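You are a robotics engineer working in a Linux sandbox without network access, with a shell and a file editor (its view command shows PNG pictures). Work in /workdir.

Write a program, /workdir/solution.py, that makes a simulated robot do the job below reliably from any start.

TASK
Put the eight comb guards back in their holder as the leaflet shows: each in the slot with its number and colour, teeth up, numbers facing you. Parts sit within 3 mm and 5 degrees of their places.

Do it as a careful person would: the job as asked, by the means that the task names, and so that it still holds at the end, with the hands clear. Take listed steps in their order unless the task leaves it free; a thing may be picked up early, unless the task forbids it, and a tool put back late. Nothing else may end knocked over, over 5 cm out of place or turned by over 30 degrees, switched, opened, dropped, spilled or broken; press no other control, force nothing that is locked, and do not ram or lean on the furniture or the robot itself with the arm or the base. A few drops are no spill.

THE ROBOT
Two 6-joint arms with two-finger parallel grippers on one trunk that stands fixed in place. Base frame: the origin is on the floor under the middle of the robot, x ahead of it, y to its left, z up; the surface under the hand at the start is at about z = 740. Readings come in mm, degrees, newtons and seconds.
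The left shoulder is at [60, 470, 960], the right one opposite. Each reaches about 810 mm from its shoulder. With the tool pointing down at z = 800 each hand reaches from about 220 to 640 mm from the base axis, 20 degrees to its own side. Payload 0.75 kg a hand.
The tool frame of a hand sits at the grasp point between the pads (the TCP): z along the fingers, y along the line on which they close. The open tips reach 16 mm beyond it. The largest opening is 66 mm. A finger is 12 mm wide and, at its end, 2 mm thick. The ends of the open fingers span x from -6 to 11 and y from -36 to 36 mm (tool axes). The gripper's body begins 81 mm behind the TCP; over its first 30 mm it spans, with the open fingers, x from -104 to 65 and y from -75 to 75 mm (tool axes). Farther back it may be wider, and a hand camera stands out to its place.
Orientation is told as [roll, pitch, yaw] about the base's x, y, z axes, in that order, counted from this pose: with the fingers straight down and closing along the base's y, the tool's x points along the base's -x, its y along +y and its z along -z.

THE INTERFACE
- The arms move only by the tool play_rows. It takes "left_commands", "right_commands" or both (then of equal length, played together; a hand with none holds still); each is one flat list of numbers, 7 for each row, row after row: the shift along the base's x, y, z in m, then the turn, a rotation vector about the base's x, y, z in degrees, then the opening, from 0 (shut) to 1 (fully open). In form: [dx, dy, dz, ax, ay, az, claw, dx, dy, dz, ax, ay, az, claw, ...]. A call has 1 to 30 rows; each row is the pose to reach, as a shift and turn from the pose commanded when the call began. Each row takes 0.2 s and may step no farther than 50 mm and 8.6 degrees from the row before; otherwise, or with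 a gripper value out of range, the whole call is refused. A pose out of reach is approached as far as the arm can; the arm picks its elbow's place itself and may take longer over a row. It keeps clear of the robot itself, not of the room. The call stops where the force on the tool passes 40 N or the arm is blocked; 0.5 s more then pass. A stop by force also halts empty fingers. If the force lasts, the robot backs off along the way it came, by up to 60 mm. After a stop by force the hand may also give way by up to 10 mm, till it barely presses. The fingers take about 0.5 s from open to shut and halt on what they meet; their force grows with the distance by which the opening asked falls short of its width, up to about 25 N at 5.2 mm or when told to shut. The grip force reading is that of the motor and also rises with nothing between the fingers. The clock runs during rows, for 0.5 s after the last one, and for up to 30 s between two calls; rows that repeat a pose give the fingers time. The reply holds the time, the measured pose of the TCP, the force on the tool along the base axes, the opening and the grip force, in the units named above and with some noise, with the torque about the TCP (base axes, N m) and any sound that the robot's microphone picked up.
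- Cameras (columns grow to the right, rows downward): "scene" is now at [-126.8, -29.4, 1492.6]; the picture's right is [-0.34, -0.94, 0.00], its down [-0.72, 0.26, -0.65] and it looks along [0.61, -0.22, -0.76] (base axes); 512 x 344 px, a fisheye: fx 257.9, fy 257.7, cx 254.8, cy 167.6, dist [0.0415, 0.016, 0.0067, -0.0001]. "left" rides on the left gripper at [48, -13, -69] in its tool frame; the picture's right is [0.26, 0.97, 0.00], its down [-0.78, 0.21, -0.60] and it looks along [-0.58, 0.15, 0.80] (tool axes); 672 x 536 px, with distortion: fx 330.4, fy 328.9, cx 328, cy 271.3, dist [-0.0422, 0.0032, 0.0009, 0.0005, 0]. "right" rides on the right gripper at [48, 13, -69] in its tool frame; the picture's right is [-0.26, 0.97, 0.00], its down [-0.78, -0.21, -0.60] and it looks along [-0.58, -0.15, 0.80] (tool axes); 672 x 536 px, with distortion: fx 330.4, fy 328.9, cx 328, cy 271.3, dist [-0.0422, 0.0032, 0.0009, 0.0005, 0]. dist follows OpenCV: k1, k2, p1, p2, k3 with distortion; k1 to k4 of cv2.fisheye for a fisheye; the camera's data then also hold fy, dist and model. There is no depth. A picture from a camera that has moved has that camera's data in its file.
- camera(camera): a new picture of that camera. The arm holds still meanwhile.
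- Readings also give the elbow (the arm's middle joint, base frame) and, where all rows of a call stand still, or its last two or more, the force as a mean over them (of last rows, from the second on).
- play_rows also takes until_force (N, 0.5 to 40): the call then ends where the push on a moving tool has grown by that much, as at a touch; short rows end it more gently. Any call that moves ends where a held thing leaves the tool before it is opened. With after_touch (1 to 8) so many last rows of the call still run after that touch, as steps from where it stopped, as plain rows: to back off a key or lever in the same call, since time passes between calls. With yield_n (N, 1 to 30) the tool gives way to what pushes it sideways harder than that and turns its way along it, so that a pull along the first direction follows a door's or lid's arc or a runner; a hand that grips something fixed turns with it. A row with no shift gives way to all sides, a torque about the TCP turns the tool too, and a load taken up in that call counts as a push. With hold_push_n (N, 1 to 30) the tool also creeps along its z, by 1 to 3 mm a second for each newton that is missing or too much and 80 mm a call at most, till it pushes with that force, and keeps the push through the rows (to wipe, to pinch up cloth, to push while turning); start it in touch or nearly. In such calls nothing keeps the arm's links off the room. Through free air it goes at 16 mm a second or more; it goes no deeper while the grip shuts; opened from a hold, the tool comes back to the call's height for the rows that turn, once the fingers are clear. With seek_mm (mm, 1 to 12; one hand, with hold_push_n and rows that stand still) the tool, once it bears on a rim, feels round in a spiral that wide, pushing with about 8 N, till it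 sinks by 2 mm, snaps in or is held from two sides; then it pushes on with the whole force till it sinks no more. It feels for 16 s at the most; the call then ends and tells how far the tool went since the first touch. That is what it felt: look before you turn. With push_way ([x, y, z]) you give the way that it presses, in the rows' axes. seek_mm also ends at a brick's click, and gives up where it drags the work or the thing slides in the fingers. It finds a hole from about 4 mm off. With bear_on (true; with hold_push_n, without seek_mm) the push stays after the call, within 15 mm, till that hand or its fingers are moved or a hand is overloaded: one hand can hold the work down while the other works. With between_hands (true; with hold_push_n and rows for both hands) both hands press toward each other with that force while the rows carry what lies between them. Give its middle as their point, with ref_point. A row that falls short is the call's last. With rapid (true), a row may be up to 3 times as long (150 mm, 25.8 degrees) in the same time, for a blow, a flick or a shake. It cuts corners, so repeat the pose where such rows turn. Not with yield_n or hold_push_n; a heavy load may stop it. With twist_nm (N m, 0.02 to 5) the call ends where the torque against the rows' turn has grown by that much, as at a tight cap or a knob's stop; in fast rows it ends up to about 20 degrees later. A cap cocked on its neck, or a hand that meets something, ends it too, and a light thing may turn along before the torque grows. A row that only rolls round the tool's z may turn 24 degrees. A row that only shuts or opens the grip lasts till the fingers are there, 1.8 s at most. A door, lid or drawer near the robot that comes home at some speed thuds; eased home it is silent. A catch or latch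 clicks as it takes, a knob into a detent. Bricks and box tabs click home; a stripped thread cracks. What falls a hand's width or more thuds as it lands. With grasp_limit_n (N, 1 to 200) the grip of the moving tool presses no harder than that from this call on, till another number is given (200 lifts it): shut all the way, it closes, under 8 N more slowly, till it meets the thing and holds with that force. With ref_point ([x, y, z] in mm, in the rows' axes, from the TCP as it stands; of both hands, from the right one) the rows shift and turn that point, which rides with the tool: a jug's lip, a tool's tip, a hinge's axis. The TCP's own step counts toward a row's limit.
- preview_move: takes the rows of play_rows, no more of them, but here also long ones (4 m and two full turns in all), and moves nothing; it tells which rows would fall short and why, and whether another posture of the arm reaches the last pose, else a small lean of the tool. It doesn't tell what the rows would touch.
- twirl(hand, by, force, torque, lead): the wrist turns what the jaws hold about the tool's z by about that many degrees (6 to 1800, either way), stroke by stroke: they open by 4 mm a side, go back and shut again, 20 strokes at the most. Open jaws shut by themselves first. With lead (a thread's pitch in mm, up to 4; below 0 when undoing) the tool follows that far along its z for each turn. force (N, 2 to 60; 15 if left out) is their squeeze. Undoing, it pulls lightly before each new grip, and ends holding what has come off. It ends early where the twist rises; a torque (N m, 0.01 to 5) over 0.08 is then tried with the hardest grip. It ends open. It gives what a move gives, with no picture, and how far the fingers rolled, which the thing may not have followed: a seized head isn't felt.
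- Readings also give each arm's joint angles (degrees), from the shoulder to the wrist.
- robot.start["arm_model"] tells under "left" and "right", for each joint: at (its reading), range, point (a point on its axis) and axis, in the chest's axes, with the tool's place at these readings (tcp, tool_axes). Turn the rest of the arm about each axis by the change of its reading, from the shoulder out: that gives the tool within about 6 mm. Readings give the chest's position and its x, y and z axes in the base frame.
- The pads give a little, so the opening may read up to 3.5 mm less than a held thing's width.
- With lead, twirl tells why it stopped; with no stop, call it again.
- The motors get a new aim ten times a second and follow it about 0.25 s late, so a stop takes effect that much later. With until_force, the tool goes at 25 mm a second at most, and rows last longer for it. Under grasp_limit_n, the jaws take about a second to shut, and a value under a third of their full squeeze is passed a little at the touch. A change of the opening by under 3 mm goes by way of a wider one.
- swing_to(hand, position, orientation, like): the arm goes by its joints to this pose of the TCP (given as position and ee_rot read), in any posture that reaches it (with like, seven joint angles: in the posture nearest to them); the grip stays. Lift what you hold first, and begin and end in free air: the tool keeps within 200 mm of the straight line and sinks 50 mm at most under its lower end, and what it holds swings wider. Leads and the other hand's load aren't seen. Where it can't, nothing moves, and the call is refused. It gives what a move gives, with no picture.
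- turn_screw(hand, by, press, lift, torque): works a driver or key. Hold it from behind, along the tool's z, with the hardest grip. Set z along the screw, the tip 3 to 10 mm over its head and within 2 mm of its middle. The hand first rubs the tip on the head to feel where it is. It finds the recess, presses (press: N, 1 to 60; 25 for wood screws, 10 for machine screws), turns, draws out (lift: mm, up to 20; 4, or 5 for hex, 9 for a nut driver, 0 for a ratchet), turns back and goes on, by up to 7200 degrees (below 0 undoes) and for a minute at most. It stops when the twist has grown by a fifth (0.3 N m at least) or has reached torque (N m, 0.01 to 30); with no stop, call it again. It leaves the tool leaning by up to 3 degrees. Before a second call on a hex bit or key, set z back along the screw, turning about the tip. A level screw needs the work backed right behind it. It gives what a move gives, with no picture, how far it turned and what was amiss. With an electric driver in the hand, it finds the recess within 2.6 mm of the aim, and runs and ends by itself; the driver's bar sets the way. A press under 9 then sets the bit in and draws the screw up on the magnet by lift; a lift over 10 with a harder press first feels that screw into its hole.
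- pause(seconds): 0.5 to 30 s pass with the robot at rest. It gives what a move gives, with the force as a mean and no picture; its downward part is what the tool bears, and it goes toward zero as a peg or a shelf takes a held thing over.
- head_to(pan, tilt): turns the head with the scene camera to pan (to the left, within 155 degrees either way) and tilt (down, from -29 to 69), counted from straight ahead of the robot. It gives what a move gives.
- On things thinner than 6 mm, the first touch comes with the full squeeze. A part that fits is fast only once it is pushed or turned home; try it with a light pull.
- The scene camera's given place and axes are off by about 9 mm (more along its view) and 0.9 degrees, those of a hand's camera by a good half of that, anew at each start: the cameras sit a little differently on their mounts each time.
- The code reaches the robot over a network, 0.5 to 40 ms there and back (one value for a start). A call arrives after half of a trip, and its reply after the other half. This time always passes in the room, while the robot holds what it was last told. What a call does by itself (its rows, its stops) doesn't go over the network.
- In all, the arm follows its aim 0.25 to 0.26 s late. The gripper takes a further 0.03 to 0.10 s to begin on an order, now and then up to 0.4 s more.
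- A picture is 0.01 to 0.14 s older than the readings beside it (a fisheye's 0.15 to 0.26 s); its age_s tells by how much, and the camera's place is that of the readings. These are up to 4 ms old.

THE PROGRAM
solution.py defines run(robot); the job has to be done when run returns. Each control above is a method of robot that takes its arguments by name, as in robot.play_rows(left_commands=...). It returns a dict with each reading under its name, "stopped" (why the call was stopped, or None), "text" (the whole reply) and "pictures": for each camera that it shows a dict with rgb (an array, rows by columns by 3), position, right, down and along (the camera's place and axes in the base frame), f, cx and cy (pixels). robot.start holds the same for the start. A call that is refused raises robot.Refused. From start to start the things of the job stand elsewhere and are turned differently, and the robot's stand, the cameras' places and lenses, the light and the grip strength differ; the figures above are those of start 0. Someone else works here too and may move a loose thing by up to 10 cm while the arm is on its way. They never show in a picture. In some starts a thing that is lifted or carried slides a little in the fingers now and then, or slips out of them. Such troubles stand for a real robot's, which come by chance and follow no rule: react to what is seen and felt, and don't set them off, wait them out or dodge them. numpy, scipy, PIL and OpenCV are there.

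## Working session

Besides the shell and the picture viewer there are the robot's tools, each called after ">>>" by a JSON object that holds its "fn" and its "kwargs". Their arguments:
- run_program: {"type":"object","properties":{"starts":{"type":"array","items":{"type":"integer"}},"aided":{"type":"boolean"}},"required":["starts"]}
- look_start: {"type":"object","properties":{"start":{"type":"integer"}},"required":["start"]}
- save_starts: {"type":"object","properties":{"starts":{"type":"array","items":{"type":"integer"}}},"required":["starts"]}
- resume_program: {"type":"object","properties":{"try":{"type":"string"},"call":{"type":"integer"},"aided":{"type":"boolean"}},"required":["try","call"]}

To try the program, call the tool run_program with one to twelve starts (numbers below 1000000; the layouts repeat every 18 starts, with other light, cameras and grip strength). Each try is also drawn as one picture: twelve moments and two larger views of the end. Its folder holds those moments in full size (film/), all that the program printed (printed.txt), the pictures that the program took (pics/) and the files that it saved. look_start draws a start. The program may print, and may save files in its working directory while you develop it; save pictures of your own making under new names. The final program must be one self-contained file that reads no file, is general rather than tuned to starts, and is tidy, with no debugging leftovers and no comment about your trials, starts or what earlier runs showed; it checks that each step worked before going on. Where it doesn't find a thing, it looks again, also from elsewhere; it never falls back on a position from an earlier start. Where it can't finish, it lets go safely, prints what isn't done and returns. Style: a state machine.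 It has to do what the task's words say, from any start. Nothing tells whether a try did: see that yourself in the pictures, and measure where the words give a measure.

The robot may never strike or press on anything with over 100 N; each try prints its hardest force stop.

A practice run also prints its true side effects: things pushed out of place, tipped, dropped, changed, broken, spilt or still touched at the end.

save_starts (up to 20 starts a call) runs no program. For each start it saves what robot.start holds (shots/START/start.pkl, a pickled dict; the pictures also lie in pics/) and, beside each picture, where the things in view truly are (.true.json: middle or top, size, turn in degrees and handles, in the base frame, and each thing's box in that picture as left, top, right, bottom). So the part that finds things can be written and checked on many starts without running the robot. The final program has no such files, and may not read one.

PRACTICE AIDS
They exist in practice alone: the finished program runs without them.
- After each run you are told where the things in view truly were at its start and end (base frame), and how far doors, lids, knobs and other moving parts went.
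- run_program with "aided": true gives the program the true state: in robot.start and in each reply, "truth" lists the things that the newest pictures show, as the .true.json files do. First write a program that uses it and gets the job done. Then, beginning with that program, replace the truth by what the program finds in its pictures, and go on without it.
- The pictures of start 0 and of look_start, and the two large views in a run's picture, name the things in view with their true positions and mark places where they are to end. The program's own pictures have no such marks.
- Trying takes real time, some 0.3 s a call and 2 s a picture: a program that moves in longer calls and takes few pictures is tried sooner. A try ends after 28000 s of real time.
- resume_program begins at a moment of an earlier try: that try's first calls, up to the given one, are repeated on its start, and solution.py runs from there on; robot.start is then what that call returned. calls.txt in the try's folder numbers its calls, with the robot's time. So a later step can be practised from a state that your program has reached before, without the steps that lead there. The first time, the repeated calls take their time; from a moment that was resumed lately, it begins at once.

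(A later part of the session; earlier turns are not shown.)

```bash
cd /workdir && cat src/e_arm.py src/f_room.py src/g_plan.py
```

```text
# ---------------------------------------------------------------- the arms

class Setback(Exception):
    """A step didn't go as planned."""


class Stopped(Setback):
    """The robot stopped a move."""


def joint_lag(side, joints):
    """How far gravity pulls each joint off its command, and how far friction makes it trail."""
    elbow, wrist, hand = levers(side, joints)
    sag = np.array([0, 0.29 + 1.46 * elbow[1] + 1.73 * wrist[1], 1.67 * wrist[2] - 0.09,
                    4.9 * hand[3], 3.1 * hand[4], 0])
    drag = np.array([0.16, 0.69 + 1.24 * elbow[1] + 0.71 * wrist[1], 1.57 * abs(wrist[2]), 0.17, 0.23, 0.17])
    return sag, drag


class Arm:
    """One arm. Its joints are what the motors read; its tool is where the hand truly is, as far as known."""

    def __init__(self, robot, name):
        self.robot, self.name, self.side = robot, name, SIDES[name]
        self.mount = nominal_mount(self.side)
        self.command = None
        self.claw = 1.0
        self.faults = np.zeros(len(FAULT_DOUBT))
        self.woods = np.array([(0.4, 0.25, 0.12)], np.float32)
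        self.rest = joints_for(self.side, pose(DOWN, (250, 470 * self.side, 1050)))
        self.parked = False
        self.read(robot.start)

    def read(self, reply):
        axes = Rotation.from_euler("xyz", reply[self.name + "_ee_rot"], degrees=True).as_matrix() @ DOWN
        self.joints = joints_for(self.side, pose(axes, reply[self.name + "_position"]))
        self.opening = reply[self.name + "_width"]

    @property
    def tool(self):
        return true_tool(self.side, self.joints, self.faults)

    def aim(self, tool):
        """The joint readings at which the hand truly has this pose."""
        wanted = tool
        for _ in range(4):
            joints = joints_for(self.side, wanted)
            wanted = tool @ inverse(true_tool(self.side, joints, self.faults)) @ tool_at(self.side, joints)
        return joints_for(self.side, wanted)

    def swing(self, joints):
        """Go through free air by the robot's own means; this also tells what pose is commanded."""
        tool = tool_at(self.side, joints)
        angles = Rotation.from_matrix(tool[:3, :3] @ DOWN).as_euler("xyz", degrees=True)
        reply = self.robot.swing_to(hand=self.name, position=tool[:3, 3].tolist(), orientation=angles.tolist(),
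                                    like=np.insert(joints, 2, 0).tolist())
        self.read(reply)
        self.command = joints

    def play(self, commands, claws=None):
        """Send joint commands as rows, with more rows where a step is too long."""
        rows, last = [], self.command
        for command, claw in zip(np.clip(commands, *STOPS), [self.claw] * len(commands) if claws is None else claws):
            count = 1
            while True:
                parts = np.linspace(last, command, count + 1)
                steps = gap(tool_at(self.side, parts[:-1]), tool_at(self.side, parts[1:]))
                if length(steps[:, :3]).max() < 8.3 and length(steps[:, 3:]).max() < 48:
                    break
                count += 1
            rows += [(part, claw) for part in parts[1:]]
            last = command
        for first in range(0, len(rows), 30):
            joints, claws = map(np.array, zip(*rows[first:first + 30]))
            start, tools = tool_at(self.side, self.command), tool_at(self.side, joints)
            flat = np.c_[(tools[:, :3, 3] - start[:3, 3]) / 1000, turn_of(tools[:, :3, :3] @ start[:3, :3].T), claws]
            reply = self.robot.play_rows(**{self.name + "_commands": flat.ravel().tolist()})
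            self.read(reply)
            self.command, self.claw = joints[-1], claws[-1]
            if reply["stopped"]:
                self.command = self.joints - joint_lag(self.side, self.joints)[0]
                raise Stopped(f"the {self.name} arm was stopped: {reply['stopped']}")

    def follow(self, path):
        """Take the joints along the path, leading each by what it trails."""
        path = np.r_[[self.joints], path]
        steps = np.diff(path, axis=0)
        moving = np.abs(steps).sum(0) > 0.04
        commands, heading = [], np.zeros(6)
        for start, step in zip(path, steps):
            turned = np.where(np.abs(step) > 1e-3, np.sign(step), heading) * moving
            sag, drag = joint_lag(self.side, start + step)
            if (turned != heading)[1:3].any() or not commands:
                commands.append(start - sag + 0.9 * drag * turned)
            heading = turned
            commands.append(start + step - sag + drag * heading)
        self.parked = False
        self.play(commands + [commands[-1], path[-1] - sag])

    def go(self, *tools, step=10.0):
        """Move the hand on straight ways through these poses."""
        way = [self.tool]
        for tool in tools:
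            way += list(straight(way[-1], tool, step, max(2.0, step / 5)))
        self.follow(self.aim(np.array(way[1:])))

    def set_opening(self, opening, rows=1):
        claws = np.linspace(min(self.claw, self.opening / 66), opening / 66, rows + 1)[1:]
        self.play([self.command] * (rows + 1), np.r_[claws, claws[-1]].clip(0, 1))

    def look(self):
        tool = self.tool
        picture = Picture(self.robot.camera(camera=self.name)["pictures"][self.name], tool @ self.mount)
        picture.blank_fingers(tool, self.opening)
        if len(self.woods) < 6000:
            self.woods = np.r_[self.woods, table_colours(picture)]
        picture.wood = np.median(self.woods, 0)
        return picture


# ---------------------------------------------------------------- keeping clear

class Bodies:
    """Convex bodies that move together, with how far each extends in many directions."""

    def __init__(self, solids):
        count = np.arange(90)
        height, angle = 1 - (2 * count + 1) / 90, count * 2.39996
        spread = np.c_[np.sqrt(1 - height ** 2) * np.cos(angle), np.sqrt(1 - height ** 2) * np.sin(angle), height]
        faces = np.concatenate([solid.planes[:, :3] for solid in solids])
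        self.directions = unit(np.unique(np.r_[spread, faces].round(2), axis=0)).astype(np.float32)
        self.extents = np.array([(solid.corners @ self.directions.T).max(0) for solid in solids], np.float32)
        self.corners = np.concatenate([solid.corners for solid in solids])
        self.firsts = np.cumsum([0] + [len(solid.corners) for solid in solids[:-1]])

    def clearance(self, frames, obstacles, enough=60.0):
        """For each pose, how far at least the bodies stay from the obstacles, which are (solid, pose) pairs."""
        shape, frames = frames.shape[:-2], frames.reshape(-1, 4, 4)
        least, undo = np.full(len(frames), float(enough)), inverse(frames)
        low, high = self.corners.min(0), self.corners.max(0)
        for solid, place in obstacles:
            centre = solid.corners.mean(0)
            local = carry(undo, carry(place, centre[None]))[:, 0]
            near = np.flatnonzero(length(local - local.clip(low, high)) < least + length(solid.corners - centre).max())
            planes = (solid.planes @ inverse(place) @ frames[near]).astype(np.float32)
            heights = planes[..., :3] @ self.corners.T.astype(np.float32) + planes[..., 3:]
            apart = np.minimum.reduceat(heights, self.firsts, -1).max(1)
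            close = apart.min(1) < least[near]
            near, apart = near[close], apart[close]
            local = carry(undo[near] @ place, solid.corners).astype(np.float32)
            beyond = ((local @ self.directions.T).min(1)[:, None] - self.extents).max(2)
            least[near] = np.minimum(least[near], np.maximum(apart, beyond).min(1))
        return least.reshape(shape)


def finger_solids(opening):
    corners = np.array([(x, y, 16.7) for x in (-3, 9) for y in (-0.2, 2.2)]
                       + [(x, y, -45) for x in (-26, 27) for y in (6, 29)]) + opening / 2 * Y
    return [Solid(corners), Solid(corners * (1, -1, 1))]


def hand_solids(side, opening):
    lens = nominal_mount(side)[1, 3]
    return finger_solids(opening) + [
        block((-34, 34), (-opening / 2 - 32, opening / 2 + 32), (-62, -45)),
        block((-36, 34), (-76, 76), (-112, -60)),
        block((30, 68), (lens - 24, lens + 24), (-112, -60)),
        block((-106, 0), (-45, 45), (-150, -78)),
        block((-45, 45), (-45, 45), (-250, -110))]


@lru_cache(None)
def hand_bodies(side, opening):
    return Bodies(hand_solids(side, opening))


@dataclass
class Room:
    """Where things are, as far as known; the free table top lies between the two y of sides."""
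    holder: np.ndarray
    leaflet: np.ndarray
    sides: tuple
    guards: dict = field(default_factory=dict)
    seated: set = field(default_factory=set)

    @property
    def loose(self):
        return set(self.guards) - self.seated

    def slot(self, number):
        return self.holder @ slot(number)

    def has_room_at(self, point):
        behind, aside, _ = carry(inverse(self.leaflet), point[None])[0]
        return (190 < point[0] < 850 and self.sides[0] < point[1] < self.sides[1]
                and (behind < 0 or abs(aside) > LEAFLET[1] + 10))

    def furniture(self):
        right, left = self.sides
        solids = [TABLE_SOLID, PLATFORM_SOLID, block((0, 2000), (-2000, right), (0, 900)),
                  block((200, 2000), (left, 2000), (0, 150))]
        return [(solid, shift(TABLE * Z)) for solid in solids] + [(LEAFLET_SOLID, self.leaflet)]

    def guard_parts(self, numbers):
        return [(solid, self.guards[number]) for number in numbers for solid in guard_solids(number)]

    def holder_parts(self):
        return [(solid, self.holder) for solid in HOLDER_SOLIDS]

    def things(self, without=()):
        return self.holder_parts() + self.guard_parts(set(self.guards) - set(without))

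    def obstacles(self, without=()):
        return self.furniture() + self.things(without)


def joint_steps(start, end, degrees=5.0):
    """Joint angles from start (left out) to end, easing in and out."""
    count = int(np.abs(end - start).max() / degrees * 1.3) + 2
    parts = np.arange(1, count + 1) / count
    return start + np.outer(0.4 * parts + 0.3 * (1 - np.cos(np.pi * parts)), end - start)


def find_way(arm, goal, bodies, obstacles, keep_high):
    """Joint angles to pass on the way to the goal's, as direct as the obstacles allow.

    With keep_high the way also stays over the height of the guards, except at its ends.
    """
    def is_free(stops, margin, slack):
        path = np.concatenate([np.linspace(a, b, int(np.abs(a - b).max() / 1.5) + 2) for a, b in zip(stops, stops[1:])])
        tools = true_tool(arm.side, path, arm.faults)
        gone = np.r_[0, np.cumsum(length(np.diff(tools[:, :3, 3], axis=0)))]
        for things, wanted, slope in [(obstacles, margin, 0.2)] + [([GUARD_LAYER], 8, 0.45)] * keep_high:
            clear = bodies.clearance(tools, things, wanted)
            needed = np.minimum(clear[0] + slope * np.maximum(gone - slack, 0),
                                clear[-1] + slope * np.maximum(gone[-1] - gone - slack, 0))
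            if (clear - needed.clip(max=wanted)).min() < -1.5:
                return False
        return True

    def above(joints, lift, back):
        tool = true_tool(arm.side, joints, arm.faults)
        inward = unit((shoulder(arm.side) - tool[:3, 3]) * (1, 1, 0))
        return np.clip(arm.aim(shift(lift * Z + back * inward) @ tool), *STOPS)

    def ways():
        yield [goal]
        for lift in (25, 50, 80, 120, 170, 230):
            for back in (0, 40, 100):
                first, middle, last = (above(joints, lift, back) for joints in (start, (start + goal) / 2, goal))
                yield from ([middle, goal], [first, goal], [last, goal], [first, last, goal],
                            [first, above((first + last) / 2, lift / 2, back), last, goal])

    start = arm.joints
    for margin, slack in ((22, 0), (14, 40), (8, 90)):
        for stops in ways():
            if is_free([start] + stops, margin, slack):
                return stops
    raise Setback(f"there is no free way for the {arm.name} arm")


# ---------------------------------------------------------------- planning

PINCH = np.array([3.0, 0, 13])
WIDE, SNUG, NARROW = 62, 50, 38
HOVER, LIFT, ELBOW_ROOM = 55.0, 22.0, 5.0
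REGRASP, BLOCKED, NEVER = 1.0, 3.0, 1000.0
SPOTS = on_table(*(values.ravel() for values in np.meshgrid(
    np.arange(260, 430, 50), np.arange(-400, 401, 80), np.arange(0, 360, 20))))


@dataclass
class Grasp:
    """The tool's pose in the guard's frame, the opening on the way in and when shut, and what speaks against it."""
    hold: np.ndarray
    opening: int
    width: float
    flaw: float = 0.0


@dataclass
class Move:
    """Take a guard with this arm and grasp to the target, which is its slot or a spot on the table."""
    number: int
    arm: Arm
    grasp: Grasp
    target: np.ndarray
    to_slot: bool
    cost: float


def leans(side):
    """Poses within the play of a slot, leaning more and more toward the arm to spare it some reach."""
    angles = np.array([0.0, 2, 4, 6])
    return pose(about(Z, -side * angles / 4) @ about(X, -side * angles), np.radians(angles)[:, None] * (0, -6 * side, FOOT[1]))


@lru_cache(None)
def grasps(number):
    """Ways to pinch a guard: across its width, or across its thickness near one end."""
    top, teeth = height_of(number), guard_solids(number)[1]
    back_at = lambda z: next(x for x in np.arange(25, 0, -0.25) if teeth.distance(np.array([x, 0, z])) <= 0)
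    around, slanting = np.r_[np.arange(-180, 180, 10), 55, 65], np.arange(25, 71, 2.5)
    points = [((-1, 0, 38), 0), ((0, 0, 30), 0.05), ((0, 0, 19), 0.15), ((-3, 0, 17), 0.3), ((3, 0, 17), 0.3)]
    points += [((-1, 0, 45), 0.15)] * (top > 58)
    kinds = [(about(Y, -around), point, WIDE, 2 * FOOT[1], flaw) for point, flaw in points]
    for way, x in ((1, -2), (-1, min(back_at(top - 9.5) - 4, 4))):
        kinds += [(about(Z, skew) @ about(Y, -way * slanting), (x, 0, top - 9.5), WIDE, 2 * FOOT[1], 0.4 + abs(skew) / 10)
                  for skew in (0, -8, 8)]
        kinds.append((about(X, around) @ about(Z, 90), (0, -14 * way, 14), NARROW, 2 * FOOT[0], 0.5))
        kinds += [(about(X, way * slanting) @ about(Z, 90), (back_at(z + 6) / 2 - 3, -14 * way, z), NARROW, back_at(z + 6) + 6, 1.0)
                  for z in (36, top - 12)]
    found, guard = [], [(solid, np.eye(4)) for solid in guard_solids(number)]
    for axes, point, opening, width, flaw in kinds:
        holds = pose(np.r_[axes @ DOWN, axes @ DOWN @ about(Z, 180)], point) @ shift(-PINCH)
        fits = ((hand_bodies(1, opening).clearance(holds, guard) > 5)
                & (hand_bodies(1, width).clearance(holds, guard) > -1.7))
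        found += [Grasp(hold, opening, width, flaw) for hold in holds[fits]]
        found += [Grasp(hold, SNUG, width, flaw + 1) for hold in holds[fits] if opening == WIDE and flaw < 0.5]
    return found


def holds_of(some):
    return np.array([grasp.hold for grasp in some]).reshape(-1, 4, 4)


def stations(tools):
    """Where the hand is while it grips at these poses, before it goes in and when it has lifted."""
    return np.stack([tools, tools @ shift(-HOVER * Z), shift(LIFT * Z) @ tools])


class Planner:
    """Chooses moves by their cost; a loose guard in the way counts as one more thing to move."""

    def __init__(self, room, arms):
        self.room, self.arms = room, arms

    def effort(self, arm, number, tools, opening, blocked=BLOCKED, rough=False):
        """The cost of gripping or letting go of a guard with the hand at these poses."""
        cost = np.full(tools.shape[:-2], NEVER)
        able = tools[..., 2, 2] < -0.05
        able[able] = leeway(joints_for(arm.side, tools[able])) > (10 if rough else -20)
        way = stations(tools[able])
        joints = joints_for(arm.side, way) if rough else arm.aim(way)
        margin = np.where(np.abs(joints - joints[0]).max((0, 2)) < 50, leeway(joints).min(0), -1)
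        kept = margin > (10 if rough else 0)
        able[able] = kept
        way, hand = way[:2, kept], hand_bodies(arm.side, opening)
        least, plenty = (0.5, 6) if opening == SNUG else (2.5, 12)
        seated = self.room.guard_parts(self.room.seated - {number})
        fixed = hand.clearance(way, self.room.furniture()[1:] + self.room.holder_parts() + seated, plenty).min(0)
        table = hand.clearance(way[0], self.room.furniture()[:1], 16)
        total = (0.8 * ramp(margin[kept], 22, 0) ** 2 + ramp(fixed, plenty, 0) ** 2 + 0.6 * ramp(table, 16, 0) ** 2
                 + NEVER * ((fixed < least) | (table < (5 if rough else 1))))
        for other in self.room.loose - {number} if blocked else ():
            clear = hand.clearance(way, self.room.guard_parts([other]), 20).min(0)
            total += np.where(clear < ELBOW_ROOM, blocked, ramp(clear, 20, 0))
        cost[able] = total
        return cost

    def picking(self, arm, number, blocked=BLOCKED):
        """The cost of each grasp of a guard where it is."""
        every = grasps(number)
        cost, openings = np.array([grasp.flaw for grasp in every]), np.array([grasp.opening for grasp in every])
        for opening in (WIDE, SNUG, NARROW):
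            tools = self.room.guards[number] @ holds_of(every)[openings == opening]
            cost[openings == opening] += self.effort(arm, number, tools, opening, blocked)
        return cost

    def inserting(self, arm, number, some, blocked=BLOCKED):
        """The cost of putting a guard into its slot with each lean and grasp; the camera has to see the slot."""
        holds = holds_of(some)
        suited = np.array([grasp.opening != NARROW for grasp in some]) & (holds[:, 2, 0] < -0.4) & (holds[:, 0, 2] > 0.4)
        cost = np.full((4, len(some)), NEVER)
        tools = self.room.slot(number) @ leans(arm.side)[:, None] @ holds[suited]
        cost[:, suited] = self.effort(arm, number, tools, SNUG, blocked) + 0.12 * np.arange(4)[:, None]
        return cost

    def free_spots(self, number):
        spots = SPOTS[[self.room.has_room_at(spot[:3, 3]) for spot in SPOTS]]
        others = self.room.things(without=[number])
        return spots[Bodies(guard_solids(number)).clearance(spots, others, 35) >= 35]

    def remaining(self, number, spots):
        """For each spot, the cost of getting a guard from there into its slot."""
        every, options = grasps(number), []
        flaws = np.array([grasp.flaw for grasp in every])
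        for arm in self.arms:
            direct = self.inserting(arm, number, every).min(0) + flaws
            useful = (flaws == 0) | (direct < min(direct.min() + 0.6, NEVER))
            options.append((self.effort(arm, number, spots @ holds_of(every)[useful, None], WIDE, rough=True), direct[useful]))
        left = np.full(len(spots), NEVER)
        for _ in range(2):
            left = np.min([(there + np.minimum(direct, (there + left).min(1) + REGRASP)[:, None]).min(0)
                           for there, direct in options], 0)
        return left

    def out_of_the_way(self, number, spots, move):
        """The cost of leaving a guard at each spot while others go into the holder, first by this move."""
        x, y, _ = carry(inverse(self.room.holder), spots[:, :3, 3]).T
        cost = 2 * BLOCKED * ((x > -220) & (np.abs(y) < 230)) + 0.8 * (np.abs(y) < 170)
        for other in self.room.loose - {number}:
            cost = cost + ramp(length(spots[:, :2, 3] - middle_of(self.room.guards[other])[:2]), 170, 60)
        hands = [(solid, place @ move.grasp.hold @ shift(-back * Z)) for solid in hand_solids(move.arm.side, WIDE)
                 for place in (self.room.guards[move.number], move.target) for back in (0, HOVER)]
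        return cost + 2 * BLOCKED * (Bodies(guard_solids(number)).clearance(spots, hands, 20) < 20)

    def to_slot(self, number, arm, some, costs, blocked=BLOCKED):
        """The cheapest move straight into the slot with one of these grasps, whose costs so far are given."""
        total = costs + self.inserting(arm, number, some, blocked)
        lean, best = np.unravel_index(total.argmin(), total.shape)
        return Move(number, arm, some[best], self.room.slot(number) @ leans(arm.side)[lean], True, total.min())

    def to_table(self, number, options, waiting):
        """The cheapest move to a free spot by one of the options, which are (cost, arm, grasp)."""
        spots = self.free_spots(number)
        left = self.remaining(number, spots) + REGRASP
        left += 0.0003 * length(spots[:, :3, 3] - self.room.guards[number][:3, 3])
        if waiting is not None:
            left = left.clip(0, 20) + self.out_of_the_way(number, spots, waiting)
        best = Move(number, None, None, None, False, NEVER)
        for cost, arm, grasp in sorted(options, key=lambda option: option[0]):
            hopeful = np.flatnonzero(cost + left < best.cost)
            total = cost + left[hopeful] + self.effort(arm, number, spots[hopeful] @ grasp.hold, grasp.opening, NEVER, rough=True)
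            if total.min(initial=NEVER) < best.cost:
                best = Move(number, arm, grasp, spots[hopeful[total.argmin()]], False, total.min())
        return best

    def to_any_rest(self, number, arm, grasp):
        """The cheapest move that leaves a held guard on the table at all, upright or not."""
        places = np.concatenate([self.free_spots(number) @ rest for rest in rests(number)])
        total = self.effort(arm, number, places @ grasp.hold, grasp.opening, NEVER)
        total += 0.002 * length(places[:, :3, 3] - arm.tool[:3, 3])
        return Move(number, arm, grasp, places[total.argmin()], False, total.min())

    def move_for(self, number, waiting):
        """The cheapest move of this guard: toward its slot, or out of the way of a waiting move."""
        every = grasps(number)
        costs = [self.picking(arm, number) for arm in self.arms]
        moves = [self.to_slot(number, arm, every, cost) for arm, cost in zip(self.arms, costs) if waiting is None]
        if all(move.cost > np.min(costs) + REGRASP for move in moves):
            moves.append(self.to_table(number, [(cost, arm, grasp) for arm, some in zip(self.arms, costs)
                                                for cost, grasp in zip(some, every) if cost < NEVER], waiting))
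        return min(moves, key=lambda move: move.cost)

    def move_held(self, move, grasp, waiting):
        """The move to go on with, now that the guard is known to sit in the hand like this."""
        number, arm = move.number, move.arm
        if move.to_slot:
            best = self.to_slot(number, arm, [grasp], 0, NEVER)
        else:
            cost = self.effort(arm, number, (move.target @ grasp.hold)[None], grasp.opening, NEVER)[0]
            best = replace(move, grasp=grasp, cost=cost if cost < 1 else NEVER)
        if best.cost >= NEVER:
            best = self.to_table(number, [(0, arm, grasp)], waiting)
        return best if best.cost < NEVER else self.to_any_rest(number, arm, grasp)

    def in_the_way(self, move):
        """The loose guards that the hand would touch in this move."""
        hand = hand_bodies(move.arm.side, move.grasp.opening)
        way = stations(np.stack([self.room.guards[move.number], move.target]) @ move.grasp.hold)[:2]
        return [other for other in sorted(self.room.loose - {move.number}, key=LEAFLET_ORDER.index)
                if hand.clearance(way, self.room.guard_parts([other]), ELBOW_ROOM).min() < ELBOW_ROOM]

    def shut_in(self, move):
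        """The loose guards that would be hard to get at once this move has filled its slot."""
        room = self.room
        later = Planner(replace(room, guards={**room.guards, move.number: move.target}, seated=room.seated | {move.number}),
                        self.arms)
        ease = lambda planner, other: min(planner.picking(arm, other, blocked=0).min() for arm in self.arms)
        return [other for other in room.loose - {move.number}
                if length(room.guards[other][:3, 3] - move.target[:3, 3]) < 280 and ease(later, other) > ease(self, other) + 0.7]

    def next_move(self, number, waiting=None, chain=()):
        """The next move toward getting this guard into its slot, and the move that it clears the way for."""
        move = self.move_for(number, waiting)
        if move.cost >= NEVER:
            return None, None
        first = self.in_the_way(move) + (self.shut_in(move) if move.to_slot else [])
        for other in first:
            if other not in chain and len(chain) < 3:
                found = self.next_move(other, move, chain + (number,))
                if found[0] is not None:
                    return found
        return (None, None) if self.in_the_way(move) else (move, waiting)
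```

```bash
cd /workdir && cat dev/rec.py dev/log.py dev/lib.py tmp/v.py
```

```text
# ---- dev recorder
import pickle as _pk, time as _tm
LOG=[]
np.set_printoptions(precision=2,suppress=True,linewidth=170)
class Rec:
    def __init__(s,robot): s._r=robot; s.start=robot.start; s.Refused=robot.Refused; s.n=0; s.truth={}; s._tr(robot.start)
    def _tr(s,r):
        for t in r.get('truth') or []: s.truth[t['name']]=t
    def __getattr__(s,name):
        def f(**k):
            r=getattr(s._r,name)(**k); s.n+=1; s._tr(r)
            e={a:b for a,b in r.items() if a!='pictures'}; e['pictures']={c:{a:b for a,b in p.items() if a!='rgb'} for c,p in r['pictures'].items()}
            LOG.append(dict(kind=name,n=s.n,args=k,r=e)); return r
        return f
def note(kind,**k): LOG.append(dict(kind=kind,**k))
def dump(): _pk.dump(LOG,open('log.pkl','wb'))
_look=Arm.look
def _look2(s):
    p=_look(s); p.n=s.robot.n
    note('look',n=p.n,hand=s.name,joints=s.joints.copy(),opening=s.opening,mount=s.mount,tool=s.tool,faults=s.faults.copy()); return p
Arm.look=_look2
def truth_pose(t):
    n=NAMES.index(t['name'].split()[0])
    return on_table(*t['centre'][:2],t['yaw']+90)@shift((-(max(7,.3+3.16*n)-7)/2,0,0))
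# ---- dev tracing
def _d(m):
    if m is None or m.grasp is None: return str(m)
    h=m.grasp.hold; p=carry(h,PINCH[None])[0]; w=m.grasp.opening!=NARROW
    return '%s %s %s%d@%d%s o%d >%s'%(NAMES[m.number],m.arm.name,'W' if w else 'T',round(np.degrees(np.arctan2(h[0 if w else 1,2],-h[2,2]))),round(p[2]),'u' if h[2,0]<0 else 'o',m.grasp.opening,'SLOT' if m.to_slot else '(%d,%d)'%tuple(m.target[:2,3]))+' [%.1f]'%m.cost
_T=open('trace.txt','w'); _R=[None]
def tr(*a): print('%3d'%_R[0].n,*a,file=_T,flush=True)
def _wrap(cls,name,after):
    f=getattr(cls,name)
    def g(s,*a,**k):
        t=_tm.process_time()
        try: r=f(s,*a,**k)
        except Exception as e:
            if cls is Job and not a: tr('!!',name,repr(e))
            raise
        after(s,a,k,r,_tm.process_time()-t); return r
    g.__name__=name; setattr(cls,name,g)
_f1=lambda v:' '.join('%.1f'%x for x in v)
for _n in 'find_holder calibrate overview search approach grip carry set_down insert release recover inspect'.split():
    _wrap(Job,_n,lambda s,a,k,r,t,n=_n:(tr(n,'->',r and r.__name__,'%.0fs'%t,_d(s.move) if n=='carry' else ('open %.1f'%s.move.arm.opening if n=='grip' else ('dz %.1f'%s.height_in_slot() if n=='set_down' else ''))),note('state',name=n,n=_R[0].n,room=s.room and dict(H=s.room.holder,L=s.room.leaflet,sides=s.room.sides,G=dict(s.room.guards),seated=set(s.room.seated)))))
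_wrap(Job,'choose',lambda s,a,k,r,t:tr('== choose',r.__name__,_d(s.move),'*' if s.waiting else '','%.0fs'%t))
def _trk(s,a,k,r,t):
    tr('   track',s.picture.n,NAMES[s.number],'%.2f/%d'%(r.share,r.seen),_f1(gap(a[0]@shift(MIDDLE),r.pose@shift(MIDDLE))),'%.1fs'%t); note('fit',n=s.picture.n,what=s.number,pose=r.pose,expected=a[0],share=r.share,blockers=[(b.corners,p) for b,p in s.blockers],wood=s.picture.wood)
_wrap(Spotter,'track',_trk)
_wrap(Spotter,'search_anyhow',lambda s,a,k,r,t:tr('   anyhow',s.picture.n,NAMES[s.number],'%.2f'%r[0].share,_f1(middle_of(r[0].pose)),_f1(r[0].pose[2,:3]),'%.0fs'%t))
def _fa(s,a,k,r,t):
    tr('   fits_at',a[0].n,NAMES[a[1]],'%.2f lead %.2f'%(r[0].share,r[1]),_f1(middle_of(r[0].pose)),'up',_f1(r[0].pose[2,:3]),'%.1fs'%t); note('fit',n=a[0].n,what=a[1],pose=r[0].pose,share=r[0].share,wood=a[0].wood)
_wrap(Job,'fits_at',_fa)
_wrap(Job,'hold_over_slot',lambda s,a,k,r,t:tr('  over',a,_f1(r[0]),r[1],'q',_f1(s.move.arm.joints[1:3])))
_wrap(Job,'check_seat',lambda s,a,k,r,t:tr('  seat',NAMES[a[1]],r))
_wrap(Job,'forget',lambda s,a,k,r,t:tr('  forget',NAMES[a[0]]))
_wrap(Job,'learn_faults',lambda s,a,k,r,t:tr('  faults',len(r),_f1(s.room.holder[:2,3])))
_fs=fit_shape
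def fit_shape(picture,shape,place,*a,**k):
    r=_fs(picture,shape,place,*a,**k)
    if shape is holder_shape() and k.get('level'):
        tr('   holder',picture.n,'%.2f/%d'%(r.share,r.seen),_f1(gap(place,r.pose))); note('hfit',n=picture.n,pose=r.pose)
    return r
def run(robot):
    robot=Rec(robot); _R[0]=robot
    try: Job(robot).run()
    finally: dump(); print('cpu %.0f'%_tm.process_time())
import glob as _g, pickle, json, sys, time, os
for _f in sorted(_g.glob('/workdir/src/*.py')): exec(compile(open(_f).read(),_f,'exec'))
np.set_printoptions(precision=2,suppress=True,linewidth=170)
def gam(a,g=.75): return (255*(np.clip(a,0,255)/255.)**g).astype(np.uint8)
def oldpics(run):
    out=[]
    for l in pickle.load(open(run+'/log.pkl','rb')):
        if l['kind']=='pic':
            p=l['r']['pictures'][l['hand']]; p['hand']=l['hand']; p['truth']=l['r'].get('truth'); p['last']=l['last']; out.append(p)
    return out
def readpose(r,h): return pose(Rotation.from_euler('xyz',r[h+'_ee_rot'],degrees=True).as_matrix()@DOWN,r[h+'_position'])
def image(pic,g=.75): return gam(255*pic.light**(1/2.2),g)
def draw(im,pic,shape,place,col=(0,255,0),sc=1,org=(0,0),blockers=(),rad=10):
    pts,_,_=visible_edges(pic,shape,place,blockers); uv=(pic.project(carry(place,pts))-org+.5)*sc-.5
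    for u in uv: cv2.circle(im,(int(u[0]*16),int(u[1]*16)),rad,col,-1,cv2.LINE_AA,4)
def sheet(ims,cols,name='tmp/t0.png'):
    h=max(i.shape[0] for i in ims); w=max(i.shape[1] for i in ims)
    S=np.zeros((h*((len(ims)-1)//cols+1),w*cols,3),np.uint8)
    for k,i in enumerate(ims): S[k//cols*h:k//cols*h+i.shape[0],k%cols*w:k%cols*w+i.shape[1]]=i
    cv2.imwrite('/workdir/'+name,S[...,::-1])
def crop(pic,c,half,size,g=.75):
    org=np.round(np.array(c)-half).astype(int); sc=size/(2*half)
    M=np.array([[sc,0,(.5-org[0])*sc-.5],[0,sc,(.5-org[1])*sc-.5]])
    return cv2.warpAffine(image(pic,g),M,(size,size),flags=cv2.INTER_CUBIC),sc,org
def truth_guards(truth):
    out={}
    for t in truth or []:
        nm=t['name'].split()[0]
        if nm in NAMES: out[NAMES.index(nm)]=t
    return out
class Run:
    def __init__(s,d):
        s.d=d if d.startswith('/') else '/workdir/runs/'+d; s.log=pickle.load(open(s.d+'/log.pkl','rb'))
        s.calls={l['n']:l for l in s.log if 'r' in l}; s.looks=[l for l in s.log if l['kind']=='look']
        s.files=dict(zip([n for n,l in s.calls.items() if l['kind']=='camera'],sorted([f for f in _g.glob(s.d+'/pics/*.png') if '/000_' not in f],key=lambda f:int(os.path.basename(f).split('_')[0]))))
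    def notes(s,k): return [l for l in s.log if l['kind']==k]
    def data(s,n):
        c=s.calls[n]['args']['camera']; d=dict(s.calls[n]['r']['pictures'][c]); d['rgb']=cv2.imread(s.files[n])[...,::-1]; return d
    def pic(s,l,tool=None):
        if isinstance(l,int):
            m=[k for k in s.looks if k['n']==l]
            if not m: return Picture(s.data(l))
            l=m[0]
        tool=l['tool'] if tool is None else tool
        p=Picture(s.data(l['n']),tool@l['mount']); p.blank_fingers(tool,l['opening']); return p
def caldata():
    D={}
    for k in (0,1): D.update(pickle.load(open(f'/workdir/tmp/c1_{k}.pkl','rb')))
    return D
def viewdata():
    D={}
    for k in (0,1): D.update(pickle.load(open(f'/workdir/tmp/c2_{k}.pkl','rb')))
    return D
def calpic(R,k,camera):
    l=[a for a in R.looks if a['n']==k]
    if l: return R.pic(l[0],camera@inverse(l[0]['mount']))
    p=R.pic(k); p.camera=camera; return p
import sys; sys.path.insert(0,'dev')
from lib import *
R=Run(sys.argv[1]); ims=[]; over='-o' in sys.argv
for a in sys.argv[2:]:
    if a[0]=='-': continue
    p=R.pic(int(a)); im=image(p,.65); l=[k for k in R.looks if k['n']==int(a)]
    if l and over:
        l=l[0]
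        if 'fit' in l: draw(im,p,guard_shape(l['what']),l['fit'])
        if 'holder' in l: draw(im,p,holder_shape(),l['holder'],(255,0,255),blockers=[(s,l['fit']) for s in guard_solids(l['what'])] if 'fit' in l else ())
        if 'other' in l:
            for s in hand_solids(-SIDES[l['hand']],66):
                cv2.polylines(im,[cv2.convexHull(np.clip(p.project(carry(l['other'],s.corners)),-2000,2000).astype(np.int32))],True,(0,255,0))
    cv2.putText(im,a,(5,20),0,.7,(0,255,0),2); ims.append(im)
sheet(ims,2)
```

>>> {"fn": "run_program", "kwargs": {"starts": [0]}}

```text
start 0: the program ran to its end; ended at 970 s after 494 calls; force stops 0; side effects: none; picture: runs/016_start0/film.png
truly, at the start (base frame, mm): yellow comb guard middle [574.0, -305.0, 766.0], turned -16.0 degrees; teal comb guard middle [456.0, 78.0, 767.0], turned 6.0 degrees; pink comb guard middle [314.0, -321.0, 768.0], turned -149.0 degrees; green comb guard middle [582.0, 391.0, 769.0], turned 17.0 degrees; orange comb guard middle [620.0, 301.0, 770.0], turned -90.0 degrees; blue comb guard middle [488.0, -177.0, 771.0], turned -101.0 degrees; red comb guard middle [455.0, 407.0, 772.0], turned 67.0 degrees; white comb guard middle [385.0, 53.0, 773.0], turned -36.0 degrees
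truly, at the end (base frame, mm): yellow comb guard middle [522.0, 120.0, 780.0], turned -90.0 degrees; teal comb guard middle [522.0, 60.0, 781.0], turned -90.0 degrees; pink comb guard middle [522.0, 0.0, 782.0], turned -90.0 degrees; green comb guard middle [523.0, -60.0, 783.0], turned -90.0 degrees; orange comb guard middle [590.0, 120.0, 804.0], turned -90.0 degrees; blue comb guard middle [314.0, -83.0, 771.0], turned -110.0 degrees; red comb guard middle [593.0, 0.0, 806.0], turned -90.0 degrees; white comb guard middle [595.0, -60.0, 807.0], turned -89.0 degrees
grip: the blue guard has moved
grip: the blue guard has moved
grip: the blue guard has moved
grip: the blue guard isn't where it was
grip: the blue guard isn't where it was
Not in the holder: blue
cpu 108
```

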